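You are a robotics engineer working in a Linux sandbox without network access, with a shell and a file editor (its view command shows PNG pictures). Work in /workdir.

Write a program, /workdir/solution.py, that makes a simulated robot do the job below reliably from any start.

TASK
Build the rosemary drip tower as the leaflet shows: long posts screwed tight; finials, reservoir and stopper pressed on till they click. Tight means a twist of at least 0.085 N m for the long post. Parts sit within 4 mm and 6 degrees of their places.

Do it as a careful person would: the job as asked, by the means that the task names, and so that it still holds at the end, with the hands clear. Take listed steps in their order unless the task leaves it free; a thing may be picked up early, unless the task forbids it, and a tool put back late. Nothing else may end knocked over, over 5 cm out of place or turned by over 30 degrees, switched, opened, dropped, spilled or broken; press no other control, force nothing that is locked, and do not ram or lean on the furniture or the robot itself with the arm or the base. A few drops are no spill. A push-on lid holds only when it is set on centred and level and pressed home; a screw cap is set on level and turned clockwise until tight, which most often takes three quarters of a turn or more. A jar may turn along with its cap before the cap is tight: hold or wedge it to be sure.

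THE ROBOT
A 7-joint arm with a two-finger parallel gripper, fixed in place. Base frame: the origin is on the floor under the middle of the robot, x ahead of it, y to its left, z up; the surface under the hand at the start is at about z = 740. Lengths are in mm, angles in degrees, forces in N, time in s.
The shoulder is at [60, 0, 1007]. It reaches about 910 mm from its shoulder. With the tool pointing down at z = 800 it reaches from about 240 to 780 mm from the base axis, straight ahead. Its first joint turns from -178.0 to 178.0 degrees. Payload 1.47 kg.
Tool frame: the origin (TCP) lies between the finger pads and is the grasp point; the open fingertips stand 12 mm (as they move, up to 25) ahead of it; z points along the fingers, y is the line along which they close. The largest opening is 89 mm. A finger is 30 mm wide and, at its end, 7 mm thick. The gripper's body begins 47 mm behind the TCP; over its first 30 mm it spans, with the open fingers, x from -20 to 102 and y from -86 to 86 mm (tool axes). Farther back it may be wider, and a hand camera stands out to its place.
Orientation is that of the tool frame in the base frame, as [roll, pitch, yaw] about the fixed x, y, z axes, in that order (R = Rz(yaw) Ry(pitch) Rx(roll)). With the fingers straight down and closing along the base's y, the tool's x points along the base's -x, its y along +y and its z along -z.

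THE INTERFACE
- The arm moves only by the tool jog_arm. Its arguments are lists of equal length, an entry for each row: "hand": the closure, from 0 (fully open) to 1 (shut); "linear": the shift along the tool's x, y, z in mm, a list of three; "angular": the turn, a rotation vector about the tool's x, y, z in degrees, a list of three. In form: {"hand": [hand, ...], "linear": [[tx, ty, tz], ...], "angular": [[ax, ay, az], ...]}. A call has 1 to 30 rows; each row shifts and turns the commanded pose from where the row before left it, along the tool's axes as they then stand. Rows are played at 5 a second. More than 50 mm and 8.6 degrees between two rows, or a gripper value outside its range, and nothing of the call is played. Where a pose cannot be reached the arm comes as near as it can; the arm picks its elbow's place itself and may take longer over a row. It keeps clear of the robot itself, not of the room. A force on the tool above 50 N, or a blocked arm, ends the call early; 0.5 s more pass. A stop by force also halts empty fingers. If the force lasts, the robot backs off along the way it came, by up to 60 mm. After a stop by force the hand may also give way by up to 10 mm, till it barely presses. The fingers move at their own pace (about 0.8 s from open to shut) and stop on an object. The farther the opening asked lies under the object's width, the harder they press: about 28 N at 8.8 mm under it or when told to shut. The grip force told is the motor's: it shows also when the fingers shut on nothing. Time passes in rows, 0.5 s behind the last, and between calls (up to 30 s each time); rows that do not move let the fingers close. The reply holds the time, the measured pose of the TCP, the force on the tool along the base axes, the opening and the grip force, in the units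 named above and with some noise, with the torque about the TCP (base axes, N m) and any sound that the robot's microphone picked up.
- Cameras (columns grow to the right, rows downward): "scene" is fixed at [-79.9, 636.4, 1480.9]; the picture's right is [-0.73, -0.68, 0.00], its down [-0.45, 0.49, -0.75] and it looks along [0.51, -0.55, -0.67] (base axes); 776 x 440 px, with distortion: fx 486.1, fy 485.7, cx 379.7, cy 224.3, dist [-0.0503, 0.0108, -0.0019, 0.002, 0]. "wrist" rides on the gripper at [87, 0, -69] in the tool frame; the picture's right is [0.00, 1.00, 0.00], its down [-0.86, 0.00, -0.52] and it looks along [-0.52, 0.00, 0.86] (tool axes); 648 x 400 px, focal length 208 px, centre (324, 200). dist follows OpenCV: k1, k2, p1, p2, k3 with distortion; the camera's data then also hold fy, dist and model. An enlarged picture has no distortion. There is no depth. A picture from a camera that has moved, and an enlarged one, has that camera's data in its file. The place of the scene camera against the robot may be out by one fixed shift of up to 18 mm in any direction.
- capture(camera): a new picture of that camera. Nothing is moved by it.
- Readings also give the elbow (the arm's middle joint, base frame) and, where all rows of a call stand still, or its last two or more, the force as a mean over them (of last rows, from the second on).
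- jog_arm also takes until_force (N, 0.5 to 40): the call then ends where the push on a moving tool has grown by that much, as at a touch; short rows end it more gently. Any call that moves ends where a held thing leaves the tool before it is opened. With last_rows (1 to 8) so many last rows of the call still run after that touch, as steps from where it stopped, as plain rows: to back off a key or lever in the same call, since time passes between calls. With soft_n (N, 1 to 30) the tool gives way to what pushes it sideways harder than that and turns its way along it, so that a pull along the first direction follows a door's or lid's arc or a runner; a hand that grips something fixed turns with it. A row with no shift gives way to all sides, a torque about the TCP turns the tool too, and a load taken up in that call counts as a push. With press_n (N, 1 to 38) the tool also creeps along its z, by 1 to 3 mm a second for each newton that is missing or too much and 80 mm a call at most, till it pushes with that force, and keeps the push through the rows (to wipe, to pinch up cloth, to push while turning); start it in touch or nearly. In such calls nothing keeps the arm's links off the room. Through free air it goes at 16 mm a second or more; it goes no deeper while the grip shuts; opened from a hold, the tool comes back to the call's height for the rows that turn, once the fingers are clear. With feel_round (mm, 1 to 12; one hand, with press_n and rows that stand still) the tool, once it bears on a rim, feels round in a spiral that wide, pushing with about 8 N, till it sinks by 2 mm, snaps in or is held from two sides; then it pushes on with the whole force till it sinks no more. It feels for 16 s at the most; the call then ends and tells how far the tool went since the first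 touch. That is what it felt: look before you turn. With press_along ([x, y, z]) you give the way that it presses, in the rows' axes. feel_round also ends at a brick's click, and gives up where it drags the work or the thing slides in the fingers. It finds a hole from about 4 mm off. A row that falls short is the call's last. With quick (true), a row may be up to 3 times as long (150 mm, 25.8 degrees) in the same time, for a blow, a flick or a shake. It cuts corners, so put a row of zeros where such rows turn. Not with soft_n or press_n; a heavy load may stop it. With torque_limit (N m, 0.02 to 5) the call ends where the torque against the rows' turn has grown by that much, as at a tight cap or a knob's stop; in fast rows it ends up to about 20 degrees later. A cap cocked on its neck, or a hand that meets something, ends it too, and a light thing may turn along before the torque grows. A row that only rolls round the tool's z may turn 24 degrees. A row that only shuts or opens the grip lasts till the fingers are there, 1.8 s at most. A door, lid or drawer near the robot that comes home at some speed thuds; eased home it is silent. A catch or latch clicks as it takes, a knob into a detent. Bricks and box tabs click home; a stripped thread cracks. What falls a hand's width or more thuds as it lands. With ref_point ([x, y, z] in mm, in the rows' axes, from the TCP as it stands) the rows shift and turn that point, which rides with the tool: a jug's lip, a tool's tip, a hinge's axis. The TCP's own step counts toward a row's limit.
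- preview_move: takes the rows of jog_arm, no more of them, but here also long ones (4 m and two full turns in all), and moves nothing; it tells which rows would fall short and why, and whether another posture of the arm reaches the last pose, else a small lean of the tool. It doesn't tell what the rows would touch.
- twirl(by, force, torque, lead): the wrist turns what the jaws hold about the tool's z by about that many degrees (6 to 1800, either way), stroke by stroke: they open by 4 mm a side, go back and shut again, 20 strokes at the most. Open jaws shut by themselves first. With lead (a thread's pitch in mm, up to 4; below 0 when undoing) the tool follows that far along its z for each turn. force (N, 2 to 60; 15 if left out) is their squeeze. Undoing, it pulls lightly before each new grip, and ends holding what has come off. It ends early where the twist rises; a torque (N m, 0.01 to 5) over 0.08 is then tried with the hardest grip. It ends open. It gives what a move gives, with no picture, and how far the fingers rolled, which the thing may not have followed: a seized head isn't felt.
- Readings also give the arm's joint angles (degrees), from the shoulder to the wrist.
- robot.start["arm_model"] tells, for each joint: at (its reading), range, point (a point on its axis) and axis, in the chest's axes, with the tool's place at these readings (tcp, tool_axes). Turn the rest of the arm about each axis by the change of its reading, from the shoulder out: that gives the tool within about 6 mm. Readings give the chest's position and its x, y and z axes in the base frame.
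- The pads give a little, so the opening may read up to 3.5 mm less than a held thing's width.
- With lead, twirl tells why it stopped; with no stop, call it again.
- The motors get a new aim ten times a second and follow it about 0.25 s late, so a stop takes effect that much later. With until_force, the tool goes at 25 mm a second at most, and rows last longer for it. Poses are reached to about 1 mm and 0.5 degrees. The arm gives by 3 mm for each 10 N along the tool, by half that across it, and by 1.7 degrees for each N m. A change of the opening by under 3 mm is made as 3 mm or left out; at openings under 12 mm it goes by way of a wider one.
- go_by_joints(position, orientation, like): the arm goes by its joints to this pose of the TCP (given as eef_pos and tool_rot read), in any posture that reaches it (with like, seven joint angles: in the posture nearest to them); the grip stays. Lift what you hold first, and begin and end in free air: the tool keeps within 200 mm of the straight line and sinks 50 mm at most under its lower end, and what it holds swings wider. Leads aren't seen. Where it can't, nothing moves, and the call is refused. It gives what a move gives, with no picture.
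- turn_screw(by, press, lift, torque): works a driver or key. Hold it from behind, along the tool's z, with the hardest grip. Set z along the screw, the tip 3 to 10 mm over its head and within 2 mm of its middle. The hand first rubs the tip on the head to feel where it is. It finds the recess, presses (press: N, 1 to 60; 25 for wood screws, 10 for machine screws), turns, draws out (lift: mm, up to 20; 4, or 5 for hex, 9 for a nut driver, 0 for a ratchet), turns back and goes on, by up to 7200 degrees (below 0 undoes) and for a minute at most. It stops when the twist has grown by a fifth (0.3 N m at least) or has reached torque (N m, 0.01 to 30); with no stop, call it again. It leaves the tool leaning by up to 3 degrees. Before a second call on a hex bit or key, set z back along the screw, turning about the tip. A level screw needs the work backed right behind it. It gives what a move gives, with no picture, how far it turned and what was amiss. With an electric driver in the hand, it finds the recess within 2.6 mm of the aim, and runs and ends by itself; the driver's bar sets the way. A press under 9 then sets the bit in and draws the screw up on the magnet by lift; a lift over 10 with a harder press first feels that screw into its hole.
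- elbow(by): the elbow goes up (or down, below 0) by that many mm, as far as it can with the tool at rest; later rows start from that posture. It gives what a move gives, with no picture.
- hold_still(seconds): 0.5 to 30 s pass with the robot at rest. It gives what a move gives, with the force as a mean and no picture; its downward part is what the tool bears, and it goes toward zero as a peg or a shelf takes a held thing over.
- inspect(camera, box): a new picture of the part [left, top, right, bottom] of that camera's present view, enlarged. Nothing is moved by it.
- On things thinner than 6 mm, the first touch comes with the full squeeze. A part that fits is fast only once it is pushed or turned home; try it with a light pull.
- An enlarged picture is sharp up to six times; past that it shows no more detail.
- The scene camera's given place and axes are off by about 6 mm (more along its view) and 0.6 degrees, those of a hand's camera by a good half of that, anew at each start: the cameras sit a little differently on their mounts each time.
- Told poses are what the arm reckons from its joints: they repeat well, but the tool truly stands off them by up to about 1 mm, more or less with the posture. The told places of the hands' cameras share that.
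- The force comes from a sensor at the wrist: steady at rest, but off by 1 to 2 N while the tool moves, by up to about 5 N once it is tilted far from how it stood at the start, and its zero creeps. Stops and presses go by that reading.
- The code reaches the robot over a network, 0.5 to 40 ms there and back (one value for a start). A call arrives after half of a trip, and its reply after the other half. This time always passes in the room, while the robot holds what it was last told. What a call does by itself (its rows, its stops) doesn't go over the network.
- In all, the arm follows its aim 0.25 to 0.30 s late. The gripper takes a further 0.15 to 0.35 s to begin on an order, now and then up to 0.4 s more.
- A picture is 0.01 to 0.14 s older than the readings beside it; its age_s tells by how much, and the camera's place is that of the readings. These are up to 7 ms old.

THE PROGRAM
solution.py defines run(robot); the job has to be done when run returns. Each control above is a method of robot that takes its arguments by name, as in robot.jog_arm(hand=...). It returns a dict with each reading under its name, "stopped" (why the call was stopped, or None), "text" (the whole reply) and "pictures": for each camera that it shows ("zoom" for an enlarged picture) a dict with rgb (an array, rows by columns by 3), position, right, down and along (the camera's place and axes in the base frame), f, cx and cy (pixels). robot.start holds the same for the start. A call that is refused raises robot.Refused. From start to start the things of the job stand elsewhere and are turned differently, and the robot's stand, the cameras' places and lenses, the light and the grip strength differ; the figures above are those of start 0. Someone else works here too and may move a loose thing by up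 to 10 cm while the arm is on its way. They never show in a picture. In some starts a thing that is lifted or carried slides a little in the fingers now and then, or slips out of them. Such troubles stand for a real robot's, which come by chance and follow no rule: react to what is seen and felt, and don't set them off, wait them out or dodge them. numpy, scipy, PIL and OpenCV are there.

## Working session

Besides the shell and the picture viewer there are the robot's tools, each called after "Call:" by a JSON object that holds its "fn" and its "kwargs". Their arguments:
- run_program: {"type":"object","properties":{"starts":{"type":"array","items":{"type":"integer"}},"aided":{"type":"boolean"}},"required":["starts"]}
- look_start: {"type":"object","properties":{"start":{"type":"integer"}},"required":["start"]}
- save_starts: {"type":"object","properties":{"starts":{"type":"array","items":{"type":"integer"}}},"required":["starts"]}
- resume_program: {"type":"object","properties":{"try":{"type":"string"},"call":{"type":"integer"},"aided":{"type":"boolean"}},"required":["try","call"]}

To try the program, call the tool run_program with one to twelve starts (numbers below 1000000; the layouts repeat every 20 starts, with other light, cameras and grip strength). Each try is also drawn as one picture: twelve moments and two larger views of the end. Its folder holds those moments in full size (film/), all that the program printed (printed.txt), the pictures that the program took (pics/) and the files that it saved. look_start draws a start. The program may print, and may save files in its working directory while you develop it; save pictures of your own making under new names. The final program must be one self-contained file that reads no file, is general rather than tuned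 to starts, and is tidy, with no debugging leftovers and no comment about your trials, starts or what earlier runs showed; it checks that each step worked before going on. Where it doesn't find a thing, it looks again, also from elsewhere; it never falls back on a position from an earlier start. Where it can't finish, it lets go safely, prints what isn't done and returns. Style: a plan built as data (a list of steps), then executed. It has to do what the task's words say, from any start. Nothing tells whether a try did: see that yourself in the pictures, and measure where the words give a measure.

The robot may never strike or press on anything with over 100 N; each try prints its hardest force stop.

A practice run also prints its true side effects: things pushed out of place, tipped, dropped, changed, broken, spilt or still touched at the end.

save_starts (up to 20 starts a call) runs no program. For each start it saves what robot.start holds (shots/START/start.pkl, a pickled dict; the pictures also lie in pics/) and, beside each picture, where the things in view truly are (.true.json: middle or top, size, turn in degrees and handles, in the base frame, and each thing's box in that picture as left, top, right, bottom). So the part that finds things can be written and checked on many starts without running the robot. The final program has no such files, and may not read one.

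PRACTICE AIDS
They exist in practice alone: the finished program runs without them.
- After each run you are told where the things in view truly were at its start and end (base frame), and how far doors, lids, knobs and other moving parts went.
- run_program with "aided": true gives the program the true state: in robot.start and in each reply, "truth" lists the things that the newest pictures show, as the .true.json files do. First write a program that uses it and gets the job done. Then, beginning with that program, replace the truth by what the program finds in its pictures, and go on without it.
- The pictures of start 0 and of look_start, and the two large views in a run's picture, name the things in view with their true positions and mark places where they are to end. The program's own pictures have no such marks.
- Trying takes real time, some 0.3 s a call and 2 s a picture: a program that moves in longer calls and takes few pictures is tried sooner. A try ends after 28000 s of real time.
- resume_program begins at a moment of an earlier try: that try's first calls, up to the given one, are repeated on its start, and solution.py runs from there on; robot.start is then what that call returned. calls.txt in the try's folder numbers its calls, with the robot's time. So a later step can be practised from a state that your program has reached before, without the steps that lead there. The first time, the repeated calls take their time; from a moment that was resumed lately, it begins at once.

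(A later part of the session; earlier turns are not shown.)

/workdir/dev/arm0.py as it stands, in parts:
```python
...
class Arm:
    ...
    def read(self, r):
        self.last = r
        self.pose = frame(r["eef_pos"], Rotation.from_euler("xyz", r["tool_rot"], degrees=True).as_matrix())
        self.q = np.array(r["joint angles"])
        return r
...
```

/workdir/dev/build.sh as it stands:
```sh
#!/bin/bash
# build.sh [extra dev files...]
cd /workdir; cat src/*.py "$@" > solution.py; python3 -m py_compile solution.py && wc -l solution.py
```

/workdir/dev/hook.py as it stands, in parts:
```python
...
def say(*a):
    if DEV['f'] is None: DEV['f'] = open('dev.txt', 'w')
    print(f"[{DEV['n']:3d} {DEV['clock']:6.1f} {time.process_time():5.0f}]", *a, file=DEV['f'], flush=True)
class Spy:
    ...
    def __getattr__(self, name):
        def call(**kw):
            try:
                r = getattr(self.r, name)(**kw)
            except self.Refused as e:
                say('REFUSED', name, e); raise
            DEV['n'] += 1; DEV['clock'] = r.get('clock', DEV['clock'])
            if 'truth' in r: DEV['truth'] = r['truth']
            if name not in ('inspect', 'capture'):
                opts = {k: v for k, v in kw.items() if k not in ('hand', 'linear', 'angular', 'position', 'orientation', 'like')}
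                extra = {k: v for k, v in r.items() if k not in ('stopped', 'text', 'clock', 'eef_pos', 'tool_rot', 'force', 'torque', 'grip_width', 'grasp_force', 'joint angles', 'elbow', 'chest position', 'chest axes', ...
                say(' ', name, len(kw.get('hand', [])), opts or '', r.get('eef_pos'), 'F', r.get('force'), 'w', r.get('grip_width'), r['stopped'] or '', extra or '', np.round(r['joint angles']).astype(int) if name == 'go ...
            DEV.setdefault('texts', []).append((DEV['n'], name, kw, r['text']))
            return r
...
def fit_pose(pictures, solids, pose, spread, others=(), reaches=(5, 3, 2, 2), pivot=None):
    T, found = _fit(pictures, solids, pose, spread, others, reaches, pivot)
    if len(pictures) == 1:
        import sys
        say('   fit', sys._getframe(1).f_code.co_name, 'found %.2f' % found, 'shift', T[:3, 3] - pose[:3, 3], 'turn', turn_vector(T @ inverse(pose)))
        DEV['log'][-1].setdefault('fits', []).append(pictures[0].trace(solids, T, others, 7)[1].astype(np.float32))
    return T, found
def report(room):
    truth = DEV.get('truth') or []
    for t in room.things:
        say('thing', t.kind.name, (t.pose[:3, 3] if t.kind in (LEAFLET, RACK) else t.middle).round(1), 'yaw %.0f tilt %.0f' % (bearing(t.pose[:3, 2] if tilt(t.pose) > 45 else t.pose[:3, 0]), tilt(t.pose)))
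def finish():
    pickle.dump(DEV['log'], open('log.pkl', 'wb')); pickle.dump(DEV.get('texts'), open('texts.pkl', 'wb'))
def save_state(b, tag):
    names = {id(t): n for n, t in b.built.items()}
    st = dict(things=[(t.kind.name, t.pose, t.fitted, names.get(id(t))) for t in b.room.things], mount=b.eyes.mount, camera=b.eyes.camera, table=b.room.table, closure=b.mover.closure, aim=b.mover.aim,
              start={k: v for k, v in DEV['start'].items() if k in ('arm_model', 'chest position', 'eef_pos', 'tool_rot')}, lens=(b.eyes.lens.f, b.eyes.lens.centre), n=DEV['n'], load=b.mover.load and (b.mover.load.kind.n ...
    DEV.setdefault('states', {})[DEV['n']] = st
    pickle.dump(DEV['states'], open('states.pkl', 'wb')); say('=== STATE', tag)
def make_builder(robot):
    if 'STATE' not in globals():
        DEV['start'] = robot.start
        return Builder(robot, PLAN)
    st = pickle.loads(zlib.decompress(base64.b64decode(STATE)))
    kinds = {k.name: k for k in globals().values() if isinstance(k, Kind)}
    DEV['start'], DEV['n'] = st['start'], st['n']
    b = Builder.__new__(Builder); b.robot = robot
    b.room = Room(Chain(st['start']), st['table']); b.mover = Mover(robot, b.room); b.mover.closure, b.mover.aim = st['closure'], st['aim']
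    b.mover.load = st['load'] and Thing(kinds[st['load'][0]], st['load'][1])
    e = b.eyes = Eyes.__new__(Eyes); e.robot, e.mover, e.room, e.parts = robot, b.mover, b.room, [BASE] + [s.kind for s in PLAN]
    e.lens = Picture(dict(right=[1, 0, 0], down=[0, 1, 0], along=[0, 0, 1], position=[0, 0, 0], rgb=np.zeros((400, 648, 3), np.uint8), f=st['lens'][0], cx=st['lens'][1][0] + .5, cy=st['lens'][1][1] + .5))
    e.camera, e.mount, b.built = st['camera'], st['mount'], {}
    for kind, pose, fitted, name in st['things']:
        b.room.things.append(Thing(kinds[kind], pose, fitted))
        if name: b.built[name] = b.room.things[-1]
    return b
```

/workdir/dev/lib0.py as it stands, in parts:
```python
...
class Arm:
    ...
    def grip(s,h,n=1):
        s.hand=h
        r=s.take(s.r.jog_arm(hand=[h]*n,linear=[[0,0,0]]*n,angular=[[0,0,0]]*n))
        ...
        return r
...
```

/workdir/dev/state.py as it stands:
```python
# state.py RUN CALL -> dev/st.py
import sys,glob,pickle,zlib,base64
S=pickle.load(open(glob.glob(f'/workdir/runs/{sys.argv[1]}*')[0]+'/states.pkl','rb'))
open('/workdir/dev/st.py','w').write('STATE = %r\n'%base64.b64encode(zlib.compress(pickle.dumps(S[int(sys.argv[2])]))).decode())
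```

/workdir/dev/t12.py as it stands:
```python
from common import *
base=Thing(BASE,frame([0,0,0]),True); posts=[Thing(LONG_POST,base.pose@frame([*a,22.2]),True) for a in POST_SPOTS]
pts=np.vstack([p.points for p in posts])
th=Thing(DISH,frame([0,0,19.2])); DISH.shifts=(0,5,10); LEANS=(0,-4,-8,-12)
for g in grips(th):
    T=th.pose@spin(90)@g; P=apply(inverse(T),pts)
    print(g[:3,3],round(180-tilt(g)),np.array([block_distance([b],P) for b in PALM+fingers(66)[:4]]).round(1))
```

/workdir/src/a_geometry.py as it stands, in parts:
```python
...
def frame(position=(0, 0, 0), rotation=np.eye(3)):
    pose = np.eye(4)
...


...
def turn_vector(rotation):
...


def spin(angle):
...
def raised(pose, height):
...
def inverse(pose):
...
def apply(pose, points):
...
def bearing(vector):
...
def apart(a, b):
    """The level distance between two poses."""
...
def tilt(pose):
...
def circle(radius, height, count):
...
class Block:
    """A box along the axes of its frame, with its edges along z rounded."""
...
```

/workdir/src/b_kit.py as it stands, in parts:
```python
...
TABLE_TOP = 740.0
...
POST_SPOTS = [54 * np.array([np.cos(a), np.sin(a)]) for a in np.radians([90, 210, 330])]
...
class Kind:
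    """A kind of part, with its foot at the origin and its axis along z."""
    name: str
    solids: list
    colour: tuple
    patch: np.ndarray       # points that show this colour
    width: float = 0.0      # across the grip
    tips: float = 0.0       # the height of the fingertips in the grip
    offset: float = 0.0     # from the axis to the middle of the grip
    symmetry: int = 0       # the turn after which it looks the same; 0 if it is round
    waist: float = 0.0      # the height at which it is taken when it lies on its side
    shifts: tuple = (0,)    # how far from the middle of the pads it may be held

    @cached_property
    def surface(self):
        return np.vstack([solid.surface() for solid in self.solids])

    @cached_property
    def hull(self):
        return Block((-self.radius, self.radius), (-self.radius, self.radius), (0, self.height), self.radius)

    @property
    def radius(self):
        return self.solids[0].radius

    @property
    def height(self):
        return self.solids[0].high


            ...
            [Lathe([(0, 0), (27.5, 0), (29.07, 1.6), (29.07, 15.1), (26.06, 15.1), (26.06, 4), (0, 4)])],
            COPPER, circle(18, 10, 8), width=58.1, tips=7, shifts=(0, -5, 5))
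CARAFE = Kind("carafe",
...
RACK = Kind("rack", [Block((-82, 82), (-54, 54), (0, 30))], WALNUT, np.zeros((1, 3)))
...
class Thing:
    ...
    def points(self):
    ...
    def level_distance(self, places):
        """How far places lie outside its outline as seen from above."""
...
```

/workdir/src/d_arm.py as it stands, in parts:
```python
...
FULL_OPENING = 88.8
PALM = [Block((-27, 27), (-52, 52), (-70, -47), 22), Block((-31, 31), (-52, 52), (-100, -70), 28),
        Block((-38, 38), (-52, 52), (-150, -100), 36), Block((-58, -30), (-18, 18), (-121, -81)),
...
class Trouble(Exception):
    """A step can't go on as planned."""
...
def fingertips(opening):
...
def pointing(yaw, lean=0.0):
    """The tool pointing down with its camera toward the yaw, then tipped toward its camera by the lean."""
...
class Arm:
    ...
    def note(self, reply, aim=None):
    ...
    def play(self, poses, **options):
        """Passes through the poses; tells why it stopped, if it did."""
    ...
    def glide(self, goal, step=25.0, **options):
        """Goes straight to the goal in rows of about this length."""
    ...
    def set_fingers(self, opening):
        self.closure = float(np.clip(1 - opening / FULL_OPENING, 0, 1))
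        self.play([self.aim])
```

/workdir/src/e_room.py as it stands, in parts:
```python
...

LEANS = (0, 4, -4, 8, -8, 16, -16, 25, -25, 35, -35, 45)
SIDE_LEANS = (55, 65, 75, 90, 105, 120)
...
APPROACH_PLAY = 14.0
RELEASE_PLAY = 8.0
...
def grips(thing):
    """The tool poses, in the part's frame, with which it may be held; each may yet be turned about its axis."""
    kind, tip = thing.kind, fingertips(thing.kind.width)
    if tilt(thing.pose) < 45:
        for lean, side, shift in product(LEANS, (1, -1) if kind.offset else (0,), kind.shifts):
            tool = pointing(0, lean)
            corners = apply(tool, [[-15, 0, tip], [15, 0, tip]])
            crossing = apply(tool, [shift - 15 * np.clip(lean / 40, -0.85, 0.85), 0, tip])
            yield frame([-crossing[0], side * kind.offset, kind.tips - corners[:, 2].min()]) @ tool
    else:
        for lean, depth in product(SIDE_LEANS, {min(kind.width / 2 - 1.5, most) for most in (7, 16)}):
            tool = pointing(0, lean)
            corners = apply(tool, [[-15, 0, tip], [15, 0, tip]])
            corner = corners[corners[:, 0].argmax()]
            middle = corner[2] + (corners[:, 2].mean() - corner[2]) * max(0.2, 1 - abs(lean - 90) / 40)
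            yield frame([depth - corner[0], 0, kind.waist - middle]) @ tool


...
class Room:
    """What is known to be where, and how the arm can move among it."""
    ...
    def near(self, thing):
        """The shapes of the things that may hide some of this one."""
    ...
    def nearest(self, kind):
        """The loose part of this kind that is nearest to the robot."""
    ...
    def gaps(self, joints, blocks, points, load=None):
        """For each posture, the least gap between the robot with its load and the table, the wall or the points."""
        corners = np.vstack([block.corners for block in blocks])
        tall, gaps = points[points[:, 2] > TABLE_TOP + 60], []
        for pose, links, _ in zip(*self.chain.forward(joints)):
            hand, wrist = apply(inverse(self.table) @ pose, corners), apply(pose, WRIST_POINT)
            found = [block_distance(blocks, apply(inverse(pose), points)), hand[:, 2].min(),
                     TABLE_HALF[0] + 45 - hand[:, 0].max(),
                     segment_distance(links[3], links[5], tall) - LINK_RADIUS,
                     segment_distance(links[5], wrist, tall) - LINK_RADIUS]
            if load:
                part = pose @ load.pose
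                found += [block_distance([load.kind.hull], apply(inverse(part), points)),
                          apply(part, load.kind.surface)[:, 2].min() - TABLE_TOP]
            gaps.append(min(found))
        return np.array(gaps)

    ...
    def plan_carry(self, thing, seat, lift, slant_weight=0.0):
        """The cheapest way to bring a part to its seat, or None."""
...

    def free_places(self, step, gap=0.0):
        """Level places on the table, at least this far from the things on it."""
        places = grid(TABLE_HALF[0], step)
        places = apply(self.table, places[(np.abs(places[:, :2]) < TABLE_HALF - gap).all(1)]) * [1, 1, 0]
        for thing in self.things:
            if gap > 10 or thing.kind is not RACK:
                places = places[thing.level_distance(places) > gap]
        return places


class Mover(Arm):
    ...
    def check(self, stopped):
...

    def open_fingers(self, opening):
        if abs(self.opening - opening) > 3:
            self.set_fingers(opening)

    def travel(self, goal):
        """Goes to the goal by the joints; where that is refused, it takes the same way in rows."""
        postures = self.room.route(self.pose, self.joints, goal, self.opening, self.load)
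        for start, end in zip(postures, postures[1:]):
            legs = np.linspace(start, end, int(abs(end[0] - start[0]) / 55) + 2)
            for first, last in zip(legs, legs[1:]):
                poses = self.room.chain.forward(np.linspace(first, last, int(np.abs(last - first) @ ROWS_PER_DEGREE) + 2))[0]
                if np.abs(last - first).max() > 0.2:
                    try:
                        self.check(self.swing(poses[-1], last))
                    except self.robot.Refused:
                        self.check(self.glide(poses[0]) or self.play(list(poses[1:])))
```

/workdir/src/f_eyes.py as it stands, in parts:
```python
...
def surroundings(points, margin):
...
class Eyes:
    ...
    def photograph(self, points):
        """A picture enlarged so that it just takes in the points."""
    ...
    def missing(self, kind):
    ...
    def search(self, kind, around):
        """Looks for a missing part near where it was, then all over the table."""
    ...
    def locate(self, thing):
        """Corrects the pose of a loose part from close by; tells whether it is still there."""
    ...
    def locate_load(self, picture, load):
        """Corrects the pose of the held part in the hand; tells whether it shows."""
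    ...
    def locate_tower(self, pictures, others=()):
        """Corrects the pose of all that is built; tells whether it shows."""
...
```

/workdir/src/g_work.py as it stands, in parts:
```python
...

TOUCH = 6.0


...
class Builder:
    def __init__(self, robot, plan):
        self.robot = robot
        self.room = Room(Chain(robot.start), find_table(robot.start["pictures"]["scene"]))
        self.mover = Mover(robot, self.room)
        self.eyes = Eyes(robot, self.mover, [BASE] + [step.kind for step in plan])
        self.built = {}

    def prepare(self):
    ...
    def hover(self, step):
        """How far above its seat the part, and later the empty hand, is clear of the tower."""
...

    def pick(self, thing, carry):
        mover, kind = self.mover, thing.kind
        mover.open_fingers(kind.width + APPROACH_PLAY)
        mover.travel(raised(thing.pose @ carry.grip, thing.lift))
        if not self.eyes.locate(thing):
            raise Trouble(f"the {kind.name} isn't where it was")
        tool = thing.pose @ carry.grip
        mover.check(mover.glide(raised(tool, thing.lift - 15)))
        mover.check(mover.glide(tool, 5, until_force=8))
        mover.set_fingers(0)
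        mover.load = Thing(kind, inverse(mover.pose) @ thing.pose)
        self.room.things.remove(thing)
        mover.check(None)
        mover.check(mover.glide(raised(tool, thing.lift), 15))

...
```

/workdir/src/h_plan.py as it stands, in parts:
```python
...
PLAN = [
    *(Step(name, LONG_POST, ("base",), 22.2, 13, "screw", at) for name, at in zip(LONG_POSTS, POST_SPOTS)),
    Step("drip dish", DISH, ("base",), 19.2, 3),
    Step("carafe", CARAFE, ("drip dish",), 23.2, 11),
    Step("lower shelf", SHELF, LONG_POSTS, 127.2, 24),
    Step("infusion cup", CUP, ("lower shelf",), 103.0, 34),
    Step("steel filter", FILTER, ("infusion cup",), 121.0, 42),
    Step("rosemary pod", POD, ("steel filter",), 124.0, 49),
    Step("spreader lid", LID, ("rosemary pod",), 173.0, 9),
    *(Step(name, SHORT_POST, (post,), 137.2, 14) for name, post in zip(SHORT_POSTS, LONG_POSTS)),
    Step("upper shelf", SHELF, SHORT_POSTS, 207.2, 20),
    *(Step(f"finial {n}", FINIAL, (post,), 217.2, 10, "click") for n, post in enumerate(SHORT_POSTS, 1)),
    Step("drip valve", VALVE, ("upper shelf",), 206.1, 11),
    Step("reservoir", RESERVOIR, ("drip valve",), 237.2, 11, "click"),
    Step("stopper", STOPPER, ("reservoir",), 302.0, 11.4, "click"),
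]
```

View /tmp/a.png

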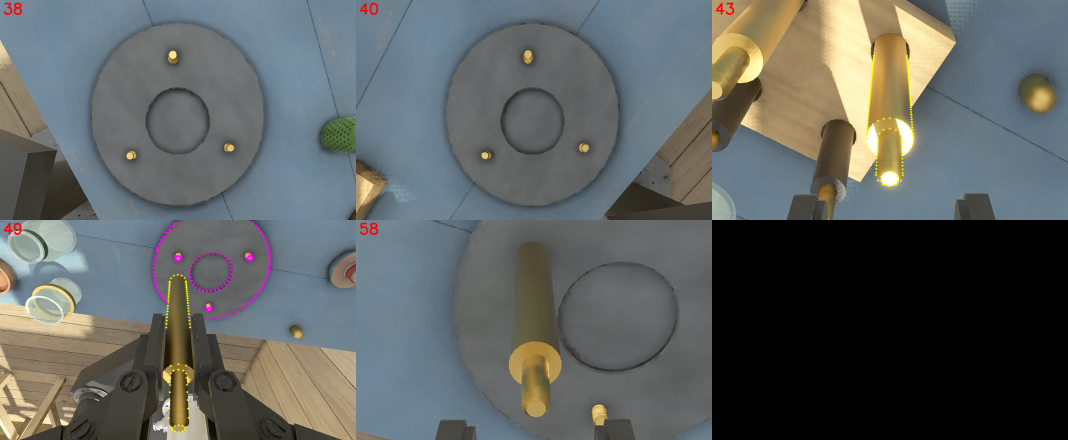

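```bash
cd /workdir; python3 - <<'E'
s=open('src/g_work.py').read()
a=s.index("    def pick(self, thing, carry):")
s=s[:a]+'''    def find(self, kind):
        if self.eyes.missing(kind):
            self.eyes.search(kind, self.last_seen)
        return self.room.nearest(kind)

    def lose(self, thing, message):
        self.room.things.remove(thing)
        self.last_seen = thing.middle
        raise Trouble(message)

    def grasp(self, thing, carry):
        mover, kind = self.mover, thing.kind
        mover.open_fingers(kind.width + APPROACH_PLAY)
        mover.travel(raised(thing.pose @ carry.grip, thing.lift))
        if not self.eyes.locate(thing):
            self.lose(thing, f"the {kind.name} isn't where it was")
        tool = thing.pose @ carry.grip
        mover.check(mover.glide(raised(tool, thing.lift - 15)))
        if mover.glide(tool, 5, until_force=8):
            mover.glide(raised(tool, thing.lift))
            self.lose(thing, f"the fingers met something on their way to the {kind.name}")
        mover.set_fingers(0)
        if abs(mover.opening - kind.width) > 4.5:
            mover.set_fingers(kind.width + APPROACH_PLAY)
            mover.glide(raised(tool, thing.lift))
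            self.lose(thing, f"the fingers didn't close on the {kind.name}")
        mover.load = Thing(kind, inverse(mover.pose) @ thing.pose)
        self.room.things.remove(thing)

    def pick(self, thing, carry):
        self.grasp(thing, carry)
        self.mover.check(self.mover.glide(raised(self.mover.aim, thing.lift), 15))

    def look_at_load(self, *more):
        mover, load = self.mover, self.mover.load
        shown = load.points[load.points[:, 2] > fingertips(load.kind.width) - 30]
        picture = self.eyes.photograph(np.vstack([surroundings(apply(mover.pose, shown[::5]), 10), *more]))
        if not self.eyes.locate_load(picture, load):
            raise Trouble(f"the {load.kind.name} doesn't show in the hand")
        return picture

    def bring(self, step, carry):
        """Takes the held part over its seat; returns the tool's pose with the part seated."""
        mover, load, lift = self.mover, self.mover.load, self.hover(step)

        def place():
            return self.seat(step) @ spin(carry.turn) @ inverse(load.pose)

        mover.travel(raised(place(), lift))
        picture = self.look_at_load(apply(self.seat(step), circle(max(step.kind.radius, 50), step.entry, 12)))
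        if not self.eyes.locate_tower([picture], [(step.kind.solids, self.eyes.tool(picture) @ load.pose)]):
            raise Trouble("the tower doesn't show")
        mover.check(mover.glide(raised(place(), lift - 3)))
        return place()

    def lower(self, place, entry):
        """Lowers the held part till it touches; returns how far above its place it ends."""
        mover = self.mover
        if not mover.glide(raised(place, entry + 4), 5, until_force=TOUCH):
            mover.glide(raised(place, -3), max(1.0, (entry + 7) / 29), until_force=TOUCH)
        mover.check(None)
        return mover.pose[2, 3] - place[2, 3]

    def let_go(self, lift):
        mover, load = self.mover, self.mover.load
        thing, mover.load = Thing(load.kind, mover.pose @ load.pose), None
        mover.open_fingers(load.kind.width + RELEASE_PLAY)
        self.room.things.append(thing)
        mover.check(mover.glide(raised(mover.aim, lift), 15))
        return thing

    def stage(self, thing):
        """Stands a part on a free spot of the table where the arm can take it from straight above."""
        places = self.room.free_places(20.0, thing.kind.radius + 25, thing)
        reach = np.linalg.norm((places - self.room.chain.shoulder)[:, :2], axis=1)
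        space = np.min([t.level_distance(places) for t in self.room.things if t is not thing], axis=0)
        costs = np.abs(reach - 500) + 0.2 * np.linalg.norm((places - thing.middle)[:, :2], axis=1) - 2 * np.minimum(space, 150)
        for place in places[np.argsort(costs)[:40:8]]:
            spot = frame(place + [0, 0, TABLE_TOP])
            lift = Thing(thing.kind, spot).lift
            carry = self.room.plan_carry(thing, spot, lift)
            if carry:
                self.pick(thing, carry)
                self.mover.travel(raised(spot @ spin(carry.turn) @ inverse(self.mover.load.pose), lift))
                self.look_at_load()
                place = spot @ spin(carry.turn) @ inverse(self.mover.load.pose)
                self.mover.check(self.mover.glide(raised(place, lift - 3)))
                self.lower(place, 0)
                self.let_go(lift).pose = spot @ spin(carry.turn)
                return
        raise Trouble(f"the {thing.kind.name} can't be taken where it lies")

    def screw(self):
        """Turns the held post clockwise till it is tight."""
        for _ in range(3):
            reply = self.robot.twirl(by=1440, force=20, torque=TIGHT, lead=1.5)
            if self.mover.note(reply):
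                return
        raise Trouble("the post doesn't get tight")

    def press(self):
        """Presses the held part straight down till it clicks."""
        mover = self.mover
        for force in (20, 38):
            mover.play([mover.aim] * 10, press_n=force, press_along=(-mover.aim[2, :3]).tolist())
            if "click" in mover.reply["text"]:
                break
        mover.glide(raised(mover.pose, 0.3 * force), 2)

    def settled(self, step, thing):
        """Looks whether the part sits in its place, and if so counts it as part of the tower."""
        picture = self.eyes.photograph(surroundings(thing.points[::5], 25))
        self.eyes.locate_tower([picture], [thing.shape])
        seat = self.seat(step)
        seat = seat @ spin(step.kind.symmetry * round(bearing((inverse(seat) @ thing.pose)[:, 0]) / (step.kind.symmetry or 1)))
        pose, found = fit_pose([picture], step.kind.solids, seat, [1, 1, 1.5, 1, 1, 1 * bool(step.kind.symmetry)],
                               self.room.near(thing), (8, 5, 3, 2, 2))
        if found < 0.4:
            self.lose(thing, f"the {step.kind.name} doesn't show in its place")
        thing.pose = pose
        if apart(pose, seat) < 2.5 and abs(pose[2, 3] - seat[2, 3]) < 2 and tilt(pose) < 3:
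            thing.pose, thing.fitted = frame([*(pose - seat)[:2, 3], 0]) @ seat, True
            self.built[step.name] = thing
        return thing.fitted

    def attempt(self, step):
        """Gets a part nearer to being fitted; tells whether it now is."""
        thing, seat, lift = self.find(step.kind), self.seat(step), self.hover(step)
        thing = next((t for t in self.room.things if t.kind is step.kind and not t.fitted and apart(t.pose, seat) < 4
                      and abs(t.pose[2, 3] - seat[2, 3]) < step.entry), thing)
        started = apart(thing.pose, seat) < 4 and step.finish != "rest"
        carry = self.room.plan_carry(thing, seat, lift, SLANT_WEIGHTS[step.finish])
        if carry is None or 180 - tilt(carry.grip) > STEEPEST[step.finish]:
            self.stage(thing)
            return False
        if started:
            self.grasp(thing, carry)
        else:
            self.pick(thing, carry)
            self.lower(self.bring(step, carry), step.entry)
        if step.finish == "screw":
            if tilt(carry.grip) < 179:
                self.let_go(lift)
                return False
            self.screw()
        if step.finish == "click":
            self.press()
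        return self.settled(step, self.let_go(lift))


'''
s=s.replace("TOUCH = 6.0\n",'''TOUCH = 6.0     # the push at which a part counts as resting
TIGHT = 0.13    # N m, with a margin over the 0.085 that is asked for
SLANT_WEIGHTS = {"rest": 0.0, "screw": 1.0, "click": 0.1}
STEEPEST = {"rest": 46, "screw": 76, "click": 26}
''').replace("        self.built = {}\n","        self.built, self.last_seen = {}, None\n")
open('src/g_work.py','w').write(s)
s=open('src/e_room.py').read()
s=s.replace("def free_places(self, step, gap=0.0):","def free_places(self, step, gap, *left_out):").replace("if gap > 10 or thing.kind is not RACK:","if thing not in left_out and (gap > 10 or thing.kind is not RACK):")
open('src/e_room.py','w').write(s)
s=open('dev/hook.py').read()
s=s.replace("'pictures', 'truth', 'mean force')}","'pictures', 'truth', 'mean force') and not k.startswith(('joints allow', 'stopped in'))}")
s=s.replace("r['stopped'] or '', extra","(r['stopped'] or '')[:75], extra")
s=s.replace("e.camera, e.mount, b.built =","b.last_seen = None\n    e.camera, e.mount, b.built =")
s+='''
_plan = Room.plan_carry
def plan(self, thing, seat, lift, w=0.0):
    c = _plan(self, thing, seat, lift, w)
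    say('plan', thing.kind.name, c and ('cost %.1f lean %.0f' % (c.cost, 180 - tilt(c.grip)), c.grip[:3, 3]))
    return c
Room.plan_carry = plan
_lower = Builder.lower
def lower(self, place, entry):
    r = _lower(self, place, entry); say('short %.1f' % r); return r
Builder.lower = lower
'''
open('dev/hook.py','w').write(s)
E
cat > dev/r2.py <<'E'
def run(robot):
    robot = Spy(robot)
    try:
        b = make_builder(robot); m = b.mover
        if not b.built:
            b.prepare(); report(b.room); say('mount', b.eyes.mount[:3, 3], turn_vector(b.eyes.mount)); save_state(b, 'prepared')
        for step in PLAN[:3]:
            for k in range(3):
                if step.name in b.built or b.attempt(step): break
            save_state(b, step.name)
    except Exception:
        print(traceback.format_exc()[-600:])
    finish()
E
python3 dev/state.py 012_start3 40; dev/build.sh dev/st.py dev/hook.py dev/r2.py
```

```text
1436 solution.py
```

Call:
{"fn": "resume_program", "kwargs": {"try": "012_start3", "call": 40}}

```text
start 3: the program ran to its end; ended at 185 s after 16 calls; force stops 0; side effects: dt long2 is still touched; picture: runs/013_start3/film.png
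truly, at the start (base frame, mm): tower base middle [300.0, 301.0, 757.0], turned 146.0 degrees; short post middle [188.0, 580.0, 791.0], turned -46.0 degrees; short post middle [226.0, 540.0, 791.0], turned -46.0 degrees; short post middle [263.0, 501.0, 791.0], turned -46.0 degrees; ring shelf middle [589.0, 274.0, 745.0], turned -53.0 degrees; ring shelf middle [783.0, 232.0, 745.0], turned 47.0 degrees; drip dish middle [24.0, 481.0, 747.0], turned -52.0 degrees; small carafe middle [153.0, 463.0, 773.0], turned 71.0 degrees; infusion cup middle [90.0, 399.0, 770.0], turned -47.0 degrees; steel filter middle [76.0, 635.0, 766.0], turned -88.0 degrees; rosemary pod middle [460.0, 350.0, 769.0], turned 76.0 degrees; spreader lid middle [572.0, 98.0, 748.0], turned -61.0 degrees; drip valve middle [472.0, 183.0, 761.0], turned -88.0 degrees; long post middle [227.0, 618.0, 810.0], turned -46.0 degrees; finial middle [373.0, 488.0, 751.0], turned 86.0 degrees; long post middle [265.0, 578.0, 810.0], turned -46.0 degrees
truly, at the end (base frame, mm): tower base middle [307.0, 320.0, 823.0], turned 149.0 degrees; short post middle [188.0, 580.0, 791.0], turned -46.0 degrees; short post middle [226.0, 540.0, 791.0], turned -46.0 degrees; short post middle [263.0, 501.0, 791.0], turned -46.0 degrees; ring shelf middle [589.0, 274.0, 745.0], turned -53.0 degrees; ring shelf middle [783.0, 232.0, 745.0], turned 47.0 degrees; drip dish middle [24.0, 481.0, 747.0], turned -52.0 degrees; small carafe middle [153.0, 463.0, 773.0], turned 71.0 degrees; infusion cup middle [90.0, 399.0, 770.0], turned -47.0 degrees; steel filter middle [76.0, 635.0, 766.0], turned -88.0 degrees; rosemary pod middle [460.0, 350.0, 769.0], turned 76.0 degrees; spreader lid middle [572.0, 98.0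, 748.0], turned -61.0 degrees; drip valve middle [472.0, 183.0, 761.0], turned -88.0 degrees; long post middle [227.0, 618.0, 810.0], turned -46.0 degrees; finial middle [373.0, 488.0, 751.0], turned 86.0 degrees; long post middle [265.0, 578.0, 810.0], turned -46.0 degrees

  File "solution.py", line 1432, in run
    if step.name in b.built or b.attempt(step): break
                               ~~~~~~~~~^^^^^^
  File "solution.py", line 1314, in attempt
    return self.settled(step, self.let_go(lift))
           ~~~~~~~~~~~~^^^^^^^^^^^^^^^^^^^^^^^^^
  File "solution.py", line 1285, in settled
    self.lose(thing, f"the {step.kind.name} doesn't show in its place")
    ~~~~~~~~~^^^^^^^^^^^^^^^^^^^^^^^^^^^^^^^^^^^^^^^^^^^^^^^^^^^^^^^^^^
  File "solution.py", line 1175, in lose
    raise Trouble(message)
<run_path>.Trouble: the long post doesn't show in its place
```

```bash
cd /workdir; d=$(ls -d runs/* | tail -1); echo $d; grep -v "jog_arm\|go_by" $d/dev.txt | cut -c1-220
```

```text
runs/013_start3
[ 40    0.0     1] plan long post ('cost 0.0 lean 0', array([ 0.  ,  0.  , 97.09]))
[ 43   80.7     1]    fit fit_loose found 0.88 shift [-0.11 -0.17  0.08] turn [0. 0. 0.]
[ 49   91.8     1]    fit locate_load found 0.86 shift [-0.58 -0.12 -0.07] turn [ 0.03  0.17 -0.  ]
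[ 49   91.8     1]    fit locate_tower found 0.69 shift [ 0.05 -0.71 -0.04] turn [0.   0.   0.22]
[ 52   99.9     1] short 5.8
[ 53  162.3     2]   twirl 0 {'by': 1440, 'force': 20, 'torque': 0.13, 'lead': 1.5} [277.1, 349.8, 859.5] F [-0.4, 0.0, -0.2] w 25.1  {'fingers rolled': 1050.0, 'strokes': 7} 
[ 54  182.7     2]   twirl 0 {'by': 1440, 'force': 20, 'torque': 0.13, 'lead': 1.5} [277.2, 349.6, 859.2] F [-0.4, 0.0, 0.0] w 25.1 the twist at the wrist rose to the torque asked for {'fingers rolled': 10.0, 'strokes': 
[ 56  184.6     2]    fit locate_tower found 0.04 shift [ 0.55  0.54 -0.06] turn [0.   0.   0.08]
[ 56  184.6     2]    fit settled found 0.14 shift [ 0.01 -0.05  0.07] turn [0.2  0.26 0.  ]
```

```bash
cd /workdir; tail -9 runs/013_start3/dev.txt | cut -c1-260; python3 -c "
import pickle
for n,name,kw,t in pickle.load(open('runs/013_start3/texts.pkl','rb')):
    if n in (53,54): print(t[t.index('chest axes'):][60:])"
```

```text
[ 50   92.9     1]   jog_arm 1  [277.3, 348.9, 938.1] F [0.0, 0.3, -1.6] w 16.0   
[ 51   96.1     1]   jog_arm 13 {'until_force': 6.0} [277.0, 348.7, 875.9] F [-0.1, 0.2, -1.9] w 16.0   
[ 52   99.9     1]   jog_arm 21 {'until_force': 6.0} [276.8, 349.3, 863.7] F [-0.6, 0.2, 0.3] w 16.0 stopped in row 16: the force on the tool changed by as much as was asked; t  
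[ 52   99.9     1] short 5.8
[ 53  162.3     2]   twirl 0 {'by': 1440, 'force': 20, 'torque': 0.13, 'lead': 1.5} [277.1, 349.8, 859.5] F [-0.4, 0.0, -0.2] w 25.1  {'fingers rolled': 1050.0, 'strokes': 7} 
[ 54  182.7     2]   twirl 0 {'by': 1440, 'force': 20, 'torque': 0.13, 'lead': 1.5} [277.2, 349.6, 859.2] F [-0.4, 0.0, 0.0] w 25.1 the twist at the wrist rose to the torque asked for {'fingers rolled': 10.0, 'strokes': 2} 
[ 55  184.6     2]   jog_arm 6  [277.4, 348.7, 941.4] F [-0.2, -0.2, -12.9] w 16.3   
[ 56  184.6     2]    fit locate_tower found 0.04 shift [ 0.55  0.54 -0.06] turn [0.   0.   0.08]
[ 56  184.6     2]    fit settled found 0.14 shift [ 0.01 -0.05  0.07] turn [0.2  0.26 0.  ]
0]]
fingers rolled: 1050.0
strokes: 7
0]]
fingers rolled: 10.0
strokes: 2
stopped: the twist at the wrist rose to the torque asked for
```

```bash
cd /workdir; python3 - <<'E'
s=open('src/e_room.py').read()
a=s.index("    def open_fingers("); b=s.index("    def travel(")
s=s[:a]+s[b:]
open('src/e_room.py','w').write(s)
s=open('src/d_arm.py').read()
s=s.replace('''        self.play([self.aim])
''','''        if abs(self.opening - opening) > 2:
            self.play([self.aim])
''')
open('src/d_arm.py','w').write(s)
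E
sed -i 's/open_fingers/set_fingers/' src/*.py; dev/build.sh dev/st.py dev/hook.py dev/r2.py
```

```text
1433 solution.py
```

Call:
{"fn": "resume_program", "kwargs": {"try": "012_start3", "call": 40}}

```text
start 3: the program ran to its end; ended at 391 s after 50 calls; force stops 0; side effects: none; picture: runs/014_start3/film.png
truly, at the start (base frame, mm): tower base middle [300.0, 301.0, 757.0], turned 146.0 degrees; short post middle [188.0, 580.0, 791.0], turned -46.0 degrees; short post middle [226.0, 540.0, 791.0], turned -46.0 degrees; short post middle [263.0, 501.0, 791.0], turned -46.0 degrees; ring shelf middle [589.0, 274.0, 745.0], turned -53.0 degrees; ring shelf middle [783.0, 232.0, 745.0], turned 47.0 degrees; drip dish middle [24.0, 481.0, 747.0], turned -52.0 degrees; small carafe middle [153.0, 463.0, 773.0], turned 71.0 degrees; infusion cup middle [90.0, 399.0, 770.0], turned -47.0 degrees; steel filter middle [76.0, 635.0, 766.0], turned -88.0 degrees; rosemary pod middle [460.0, 350.0, 769.0], turned 76.0 degrees; spreader lid middle [572.0, 98.0, 748.0], turned -61.0 degrees; drip valve middle [472.0, 183.0, 761.0], turned -88.0 degrees; long post middle [227.0, 618.0, 810.0], turned -46.0 degrees; finial middle [373.0, 488.0, 751.0], turned 86.0 degrees; long post middle [265.0, 578.0, 810.0], turned -46.0 degrees
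truly, at the end (base frame, mm): tower base middle [301.0, 302.0, 757.0], turned 146.0 degrees; short post middle [188.0, 580.0, 791.0], turned -46.0 degrees; short post middle [226.0, 540.0, 791.0], turned -46.0 degrees; short post middle [263.0, 501.0, 791.0], turned -46.0 degrees; ring shelf middle [589.0, 274.0, 745.0], turned -53.0 degrees; ring shelf middle [783.0, 232.0, 745.0], turned 47.0 degrees; drip dish middle [24.0, 481.0, 747.0], turned -52.0 degrees; small carafe middle [153.0, 463.0, 773.0], turned 71.0 degrees; infusion cup middle [90.0, 399.0, 770.0], turned -47.0 degrees; steel filter middle [76.0, 635.0, 766.0], turned -88.0 degrees; rosemary pod middle [460.0, 350.0, 769.0], turned 76.0 degrees; spreader lid middle [572.0, 98.0, 748.0], turned -61.0 degrees; drip valve middle [472.0, 183.0, 761.0], turned -88.0 degrees; long post middle [354.0, 298.0, 828.0], turned -76.0 degrees; finial middle [373.0, 488.0, 751.0], turned 86.0 degrees; long post middle [270.0, 257.0, 828.0], turned -55.0 degrees
```

```bash
cd /workdir; d=$(ls -d runs/* | tail -1); echo $d; grep -v "jog_arm\|go_by" $d/dev.txt | sed "s/{'by.*lead': 1.5}//" | cut -c1-200
```

```text
runs/014_start3
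[ 40    0.0     1] plan long post ('cost 0.0 lean 0', array([ 0.  ,  0.  , 97.09]))
[ 43   80.8     1]    fit fit_loose found 0.83 shift [-0.    0.18  0.02] turn [0. 0. 0.]
[ 49   91.4     2]    fit locate_load found 0.79 shift [-0.41 -0.72  0.12] turn [-0.04  0.05 -0.  ]
[ 49   91.4     2]    fit locate_tower found 0.72 shift [-0.12 -0.68 -0.  ] turn [0.   0.   0.17]
[ 52   98.9     2] short 5.4
[ 53  161.1     2]   twirl 0  [276.6, 349.9, 861.1] F [-0.4, 0.0, 0.0] w 25.1  {'fingers rolled': 1050.0, 'strokes': 7} 
[ 54  181.5     2]   twirl 0  [276.5, 349.7, 861.2] F [-0.2, 0.0, -0.2] w 25.1 the twist at the wrist rose to the torque asked for {'fingers rolled': 10.0, 'strokes': 2} 
[ 56  183.4     2]    fit locate_tower found 0.67 shift [0.26 0.74 0.53] turn [0.   0.   0.11]
[ 56  183.4     2]    fit settled found 0.68 shift [ 0.18 -0.06  0.18] turn [0.09 0.04 0.  ]
[ 56  183.4     2] === STATE long post 1
[ 56  183.4     2] plan long post ('cost 0.1 lean 0', array([ 0.  ,  0.  , 97.09]))
[ 59  187.1     2]    fit fit_loose found 0.79 shift [-0.06 -0.18  0.05] turn [0. 0. 0.]
[ 67  199.4     3]    fit locate_load found 0.89 shift [-0.75 -0.06  0.05] turn [-0.07  0.22 -0.01]
[ 67  199.4     3]    fit locate_tower found 0.82 shift [-0.23  0.57 -0.09] turn [0.  0.  0.4]
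[ 70  207.2     3] short 5.2
[ 71  279.8     3]   twirl 0  [269.7, 256.0, 858.7] F [-0.5, 0.0, -0.3] w 24.7 the twist at the wrist rose to the torque asked for {'fingers rolled': 1038.0, 'strokes': 8} 
[ 73  281.6     3]    fit locate_tower found 0.70 shift [ 0.57 -0.53  0.35] turn [ 0.    0.   -0.59]
[ 73  281.6     3]    fit settled found 0.82 shift [ 0.07 -0.02  0.65] turn [-0.11  0.01  0.  ]
[ 73  281.6     3] === STATE long post 2
[ 73  281.6     3] plan long post ('cost 0.0 lean 0', array([ 0.  ,  0.  , 97.09]))
[ 77  287.3     4]    fit fit_loose found 0.83 shift [0.07 0.1  0.05] turn [0. 0. 0.]
[ 83  297.8     4]    fit locate_load found 0.78 shift [-0.68  0.09  0.17] turn [ 0.06  0.23 -0.  ]
[ 83  297.8     4]    fit locate_tower found 0.71 shift [-0.64  0.56  0.21] turn [0.   0.   0.88]
[ 86  306.9     4] short 4.8
[ 87  368.5     4]   twirl 0  [354.2, 298.0, 860.7] F [-0.1, 0.1, -0.1] w 25.1  {'fingers rolled': 1050.0, 'strokes': 7} 
[ 88  388.9     4]   twirl 0  [354.1, 297.8, 860.7] F [-0.2, 0.1, -0.2] w 25.1 the twist at the wrist rose to the torque asked for {'fingers rolled': 10.0, 'strokes': 2} 
[ 90  390.6     4]    fit locate_tower found 0.67 shift [ 0.6  -0.2   0.29] turn [ 0.    0.   -0.22]
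[ 90  390.6     4]    fit settled found 0.66 shift [ 0.06 -0.17  0.46] turn [-0.07  0.11  0.  ]
[ 90  390.6     4] === STATE long post 3
```

```bash
cd /workdir; cat > dev/r3.py <<'E'
def run(robot):
    robot = Spy(robot)
    try:
        b = make_builder(robot); m = b.mover
        base = b.built['base'].pose
        # post direction nearest to outward
        out = bearing(base[:3, 3] - b.room.chain.shoulder)
        yaws = [bearing(apply(base, [*a, 0]) - base[:3, 3]) for a in POST_SPOTS]
        yaw = min(yaws, key=lambda y: abs((y - out + 180) % 360 - 180))
        yaw2 = min(yaws, key=lambda y: abs((y - out) % 360 - 180)) + 180
        def pose(y, lean, dx=0, dy=0):
            R = pointing(y, lean); tip = fingertips(58)
            return frame(base[:3, 3] + [0, 0, 26 + 15 * abs(np.sin(np.radians(lean)))] + spin(y)[:3, :3] @ [dx, dy, 0] - apply(R, [0, 0, tip])) @ R
        m.set_fingers(66)
        for y, lean, name in [(yaw, 0, 'cam'), (yaw, -3, 'cam'), (yaw, -6, 'cam'), (yaw, -9, 'cam'), (yaw2, 0, 'box'), (yaw2, 6, 'box')]:
            T = pose(y, lean)
            m.travel(raised(T, 150))
            s = m.glide(raised(T, 75), 5, until_force=3) or m.glide(T, 2.6, until_force=3)
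            res = (inverse(T) @ m.pose)[:3, 3], m.reply['force']
            play = []
            if not s:
                for d in ([1, 0], [-1, 0], [0, 1], [0, -1]):
                    m.glide(pose(y, lean, 12 * d[0], 12 * d[1]), 0.7, until_force=2.5)
                    play.append(round(float((m.pose[:2, 3] - T[:2, 3]) @ (spin(y)[:2, :2] @ d)), 1))
                    m.glide(T, 3)
            say('PROBE', name, lean, 'stopped' if s else 'free', 'height %.1f' % (m.pose[2, 3] - T[2, 3]), res, play)
            m.glide(raised(T, 150), 15)
            b.eyes.locate_tower([b.eyes.photograph(apply(base, circle(90, 22, 12)))]); base = b.built['base'].pose
    except Exception:
        print(traceback.format_exc()[-600:])
    finish()
E
python3 dev/state.py 014_start3 90; dev/build.sh dev/st.py dev/hook.py dev/r3.py
```

```text
1451 solution.py
```

Call:
{"fn": "resume_program", "kwargs": {"try": "014_start3", "call": 90}}

```text
start 3: the program ran to its end; ended at 512 s after 47 calls; force stops 0; side effects: none; picture: runs/015_start3/film.png
truly, at the start (base frame, mm): tower base middle [300.0, 301.0, 757.0], turned 146.0 degrees; short post middle [188.0, 580.0, 791.0], turned -46.0 degrees; short post middle [226.0, 540.0, 791.0], turned -46.0 degrees; short post middle [263.0, 501.0, 791.0], turned -46.0 degrees; ring shelf middle [589.0, 274.0, 745.0], turned -53.0 degrees; ring shelf middle [783.0, 232.0, 745.0], turned 47.0 degrees; drip dish middle [24.0, 481.0, 747.0], turned -52.0 degrees; small carafe middle [153.0, 463.0, 773.0], turned 71.0 degrees; infusion cup middle [90.0, 399.0, 770.0], turned -47.0 degrees; steel filter middle [76.0, 635.0, 766.0], turned -88.0 degrees; rosemary pod middle [460.0, 350.0, 769.0], turned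 76.0 degrees; spreader lid middle [572.0, 98.0, 748.0], turned -61.0 degrees; drip valve middle [472.0, 183.0, 761.0], turned -88.0 degrees; long post middle [227.0, 618.0, 810.0], turned -46.0 degrees; finial middle [373.0, 488.0, 751.0], turned 86.0 degrees; long post middle [265.0, 578.0, 810.0], turned -46.0 degrees
truly, at the end (base frame, mm): tower base middle [301.0, 302.0, 757.0], turned 146.0 degrees; short post middle [188.0, 580.0, 791.0], turned -46.0 degrees; short post middle [226.0, 540.0, 791.0], turned -46.0 degrees; short post middle [263.0, 501.0, 791.0], turned -46.0 degrees; ring shelf middle [589.0, 274.0, 745.0], turned -53.0 degrees; ring shelf middle [783.0, 232.0, 745.0], turned 47.0 degrees; drip dish middle [24.0, 481.0, 747.0], turned -52.0 degrees; small carafe middle [153.0, 463.0, 773.0], turned 71.0 degrees; infusion cup middle [90.0, 399.0, 770.0], turned -47.0 degrees; steel filter middle [76.0, 635.0, 766.0], turned -88.0 degrees; rosemary pod middle [460.0, 350.0, 769.0], turned 76.0 degrees; spreader lid middle [572.0, 98.0, 748.0], turned -61.0 degrees; drip valve middle [472.0, 183.0, 761.0], turned -88.0 degrees; long post middle [354.0, 298.0, 828.0], turned -76.0 degrees; finial middle [373.0, 488.0, 751.0], turned 86.0 degrees; long post middle [270.0, 257.0, 828.0], turned -55.0 degrees
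```

```bash
cd /workdir; d=$(ls -d runs/* | tail -1); echo $d; grep -v "jog_arm\|go_by" $d/dev.txt | cut -c1-200
```

```text
runs/015_start3
[ 94  404.8     1] PROBE cam 0 stopped height 1.7 (array([-0.07,  0.07, -1.74]), [-0.1, -0.2, -0.1]) []
[ 96  407.4     1]    fit locate_tower found 0.68 shift [ 0.29  0.22 -0.05] turn [ 0.    0.   -0.07]
[107  439.1     1] PROBE cam -3 free height -0.7 (array([-0.45,  0.14,  0.39]), [0.1, 0.4, 0.2]) [10.7, 2.8, 12.2, 11.8]
[109  441.9     2]    fit locate_tower found 0.70 shift [-0.22 -0.27  0.19] turn [0.   0.   0.04]
[120  472.2     2] PROBE cam -6 free height -0.9 (array([0.78, 0.22, 1.17]), [-0.4, 0.3, -0.3]) [5.0, 5.6, 12.8, 11.9]
[122  475.0     2]    fit locate_tower found 0.69 shift [-0.04  0.31  0.02] turn [ 0.    0.   -0.02]
[125  486.3     2] PROBE cam -9 stopped height 6.4 (array([-0.67, -0.53, -6.38]), [-1.0, 0.4, 0.6]) []
[127  488.8     2]    fit locate_tower found 0.71 shift [ 0.09 -0.08 -0.16] turn [ 0.  0. -0.]
[130  497.6     2] PROBE box 0 stopped height 49.2 (array([ -0.03,   0.04, -49.24]), [-1.2, -0.6, 0.2]) []
[132  499.6     2]    fit locate_tower found 0.65 shift [ 0.16 -0.12  0.08] turn [0.   0.   0.01]
[135  509.6     3] PROBE box 6 stopped height 26.0 (array([  2.6 ,   0.32, -25.89]), [-0.1, 0.7, 1.0]) []
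[137  512.0     3]    fit locate_tower found 0.68 shift [-0.01 -0.02  0.14] turn [0.   0.   0.09]
```

```bash
cd /workdir; python3 - <<'E'
s=open('src/d_arm.py').read()
a=s.index("PALM = ["); b=s.index("WRIST_POINT")
s=s[:a]+'''PALM = [Block((-20, 27), (-52, 52), (-75, -47), 14), Block((-25, 31), (-52, 52), (-100, -75), 20),
        Block((-34, 34), (-52, 52), (-112, -100), 32), Block((-38, 38), (-52, 52), (-150, -112), 32),
        Block((-58, -30), (-18, 18), (-121, -79)), Block((30, 55), (-7, 7), (-135, -114)),
        Block((55, 85), (-7, 7), (-118, -88)), Block((72, 112), (-20, 20), (-100, -60)),
        Block((-42, 42), (-42, 42), (-295, -150), 42)]
'''+s[b:]
open('src/d_arm.py','w').write(s)
s=open('src/e_room.py').read()
s=s.replace("LEANS = (0, 4, -4, 8, -8, 16, -16, 25, -25, 35, -35, 45)","LEANS = (0, 5, -5, 10, -10, 17, -17, 25, -25, 35, -35, 45)")
open('src/e_room.py','w').write(s)
s=open('src/b_kit.py').read()
s=s.replace(", shifts=(0, -5, 5))",")").replace("    shifts: tuple = (0,)    # how far from the middle of the pads it may be held\n","")
open('src/b_kit.py','w').write(s)
s=open('src/e_room.py').read()
s=s.replace("for lean, side, shift in product(LEANS, (1, -1) if kind.offset else (0,), kind.shifts):","for lean, side in product(LEANS, (1, -1) if kind.offset else (0,)):").replace("[shift - 15 * np.clip","[-15 * np.clip")
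open('src/e_room.py','w').write(s)
s=open('src/h_plan.py').read()
s=s.replace('22.2, 13, "screw"','23.0, 12, "screw"').replace("127.2, 24","128.0, 24").replace("103.0, 34","103.8, 34").replace("121.0, 42","121.8, 42").replace("124.0, 49","124.8, 49").replace("173.0, 9","173.8, 9").replace("137.2, 14","138.0, 14").replace("207.2, 20","208.0, 20").replace("217.2, 10","218.0, 10").replace("206.1, 11","206.9, 11").replace("237.2, 11","238.0, 11").replace("302.0, 11.4","302.8, 11.4")
open('src/h_plan.py','w').write(s)
E
sed -i 's/DISH.shifts=(0,5,10); LEANS=(0,-4,-8,-12)/LEANS=(0,-3,-5,-6,-9)/; s/frame(\[\*a,22.2\])/frame([*a,23])/' dev/t12.py; cd dev; python3 t12.py; cd ..
cat > dev/r2.py <<'E'
def run(robot):
    robot = Spy(robot)
    try:
        b = make_builder(robot); m = b.mover
        if not b.built:
            b.prepare(); report(b.room); say('mount', b.eyes.mount[:3, 3], turn_vector(b.eyes.mount)); save_state(b, 'prepared')
        for step in PLAN:
            if step.name in b.built: continue
            for k in range(3):
                if b.attempt(step): break
            else: raise Trouble('tries')
            save_state(b, step.name)
    except Exception:
        print(traceback.format_exc()[-400:])
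    finish()
E
dev/build.sh dev/st.py dev/hook.py dev/r2.py
```

```text
[ 0.    0.   28.32] 0 [ 0.9  0.   0.7  7.5 21.1  9.5  0.  10.1 25.   4.6 10.1  4.1 11.1]
[ 0.01  0.   29.54] 5 [ 0.   0.   0.   6.6 22.6 16.5  0.   3.5 25.   3.1  8.3  0.2  4.2]
[-0.01  0.   29.54] 5 [ 4.9  4.5  7.   6.3 21.   6.2  3.7 15.2 25.   3.5  9.3  5.9 14.5]
[-0.01  0.   30.6 ] 10 [ 0.   0.   0.   6.2 25.  25.   0.   0.  25.   2.2  6.4  0.   0. ]
[ 0.01  0.   30.6 ] 10 [ 6.9  0.8  0.   1.5 21.9  3.5  7.7 19.6 25.   2.4  8.3  8.  18. ]
[-0.14  0.   31.77] 17 [ 0.   0.   0.   6.8 25.  25.   6.5  0.  25.   1.5  3.9  0.   0. ]
[ 0.14  0.   31.77] 17 [ 0.   0.   0.   0.  24.6  4.3 16.8 24.7 25.   2.   7.6 10.7 23. ]
[-0.51  0.   32.66] 25 [ 0.   0.   0.   9.  25.  25.  19.7  0.  25.   0.   1.7  0.   0. ]
[ 0.51  0.   32.66] 25 [ 0.   0.   0.   0.  25.  18.  25.  25.  25.   0.6  6.7 14.3 25. ]
[-1.78  0.   33.06] 35 [ 0.   0.   8.1 15.9 25.  25.  25.   8.8 25.   0.   0.   0.   0. ]
[ 1.78  0.   33.06] 35 [ 0.   0.   0.   0.  13.4 25.  25.  25.  25.   0.3  7.1 19.8 25. ]
[-6.06  0.   32.68] 45 [ 0.   5.7 25.  25.  25.  25.  25.  25.  25.   0.   0.   0.   0. ]
1435 solution.py
```

Call:
{"fn": "resume_program", "kwargs": {"try": "014_start3", "call": 90}}

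```text
start 3: the program ran to its end; ended at 537 s after 88 calls; force stops 0; side effects: none; picture: runs/016_start3/film.png
truly, at the start (base frame, mm): tower base middle [300.0, 301.0, 757.0], turned 146.0 degrees; short post middle [188.0, 580.0, 791.0], turned -46.0 degrees; short post middle [226.0, 540.0, 791.0], turned -46.0 degrees; short post middle [263.0, 501.0, 791.0], turned -46.0 degrees; ring shelf middle [589.0, 274.0, 745.0], turned -53.0 degrees; ring shelf middle [783.0, 232.0, 745.0], turned 47.0 degrees; drip dish middle [24.0, 481.0, 747.0], turned -52.0 degrees; small carafe middle [153.0, 463.0, 773.0], turned 71.0 degrees; infusion cup middle [90.0, 399.0, 770.0], turned -47.0 degrees; steel filter middle [76.0, 635.0, 766.0], turned -88.0 degrees; rosemary pod middle [460.0, 350.0, 769.0], turned 76.0 degrees; spreader lid middle [572.0, 98.0, 748.0], turned -61.0 degrees; drip valve middle [472.0, 183.0, 761.0], turned -88.0 degrees; long post middle [227.0, 618.0, 810.0], turned -46.0 degrees; finial middle [373.0, 488.0, 751.0], turned 86.0 degrees; long post middle [265.0, 578.0, 810.0], turned -46.0 degrees
truly, at the end (base frame, mm): tower base middle [301.0, 302.0, 757.0], turned 146.0 degrees; short post middle [188.0, 580.0, 791.0], turned -46.0 degrees; short post middle [226.0, 540.0, 791.0], turned -46.0 degrees; short post middle [263.0, 501.0, 791.0], turned -46.0 degrees; ring shelf middle [302.0, 302.0, 873.0], turned 26.0 degrees; ring shelf middle [783.0, 232.0, 745.0], turned 47.0 degrees; drip dish middle [301.0, 302.0, 766.0], turned -26.0 degrees; small carafe middle [302.0, 303.0, 796.0], turned -6.0 degrees; infusion cup middle [302.0, 302.0, 874.0], turned -81.0 degrees; steel filter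 middle [303.0, 303.0, 920.0], turned -121.0 degrees; rosemary pod middle [460.0, 350.0, 769.0], turned 76.0 degrees; spreader lid middle [572.0, 98.0, 748.0], turned -61.0 degrees; drip valve middle [472.0, 183.0, 761.0], turned -88.0 degrees; long post middle [354.0, 298.0, 828.0], turned -76.0 degrees; finial middle [373.0, 488.0, 751.0], turned 86.0 degrees; long post middle [270.0, 257.0, 828.0], turned -55.0 degrees
ettled(step, self.let_go(lift))
           ~~~~~~~~~~~~^^^^^^^^^^^^^^^^^^^^^^^^^
  File "solution.py", line 1282, in settled
    self.lose(thing, f"the {step.kind.name} doesn't show in its place")
    ~~~~~~~~~^^^^^^^^^^^^^^^^^^^^^^^^^^^^^^^^^^^^^^^^^^^^^^^^^^^^^^^^^^
  File "solution.py", line 1172, in lose
    raise Trouble(message)
<run_path>.Trouble: the steel filter doesn't show in its place
```

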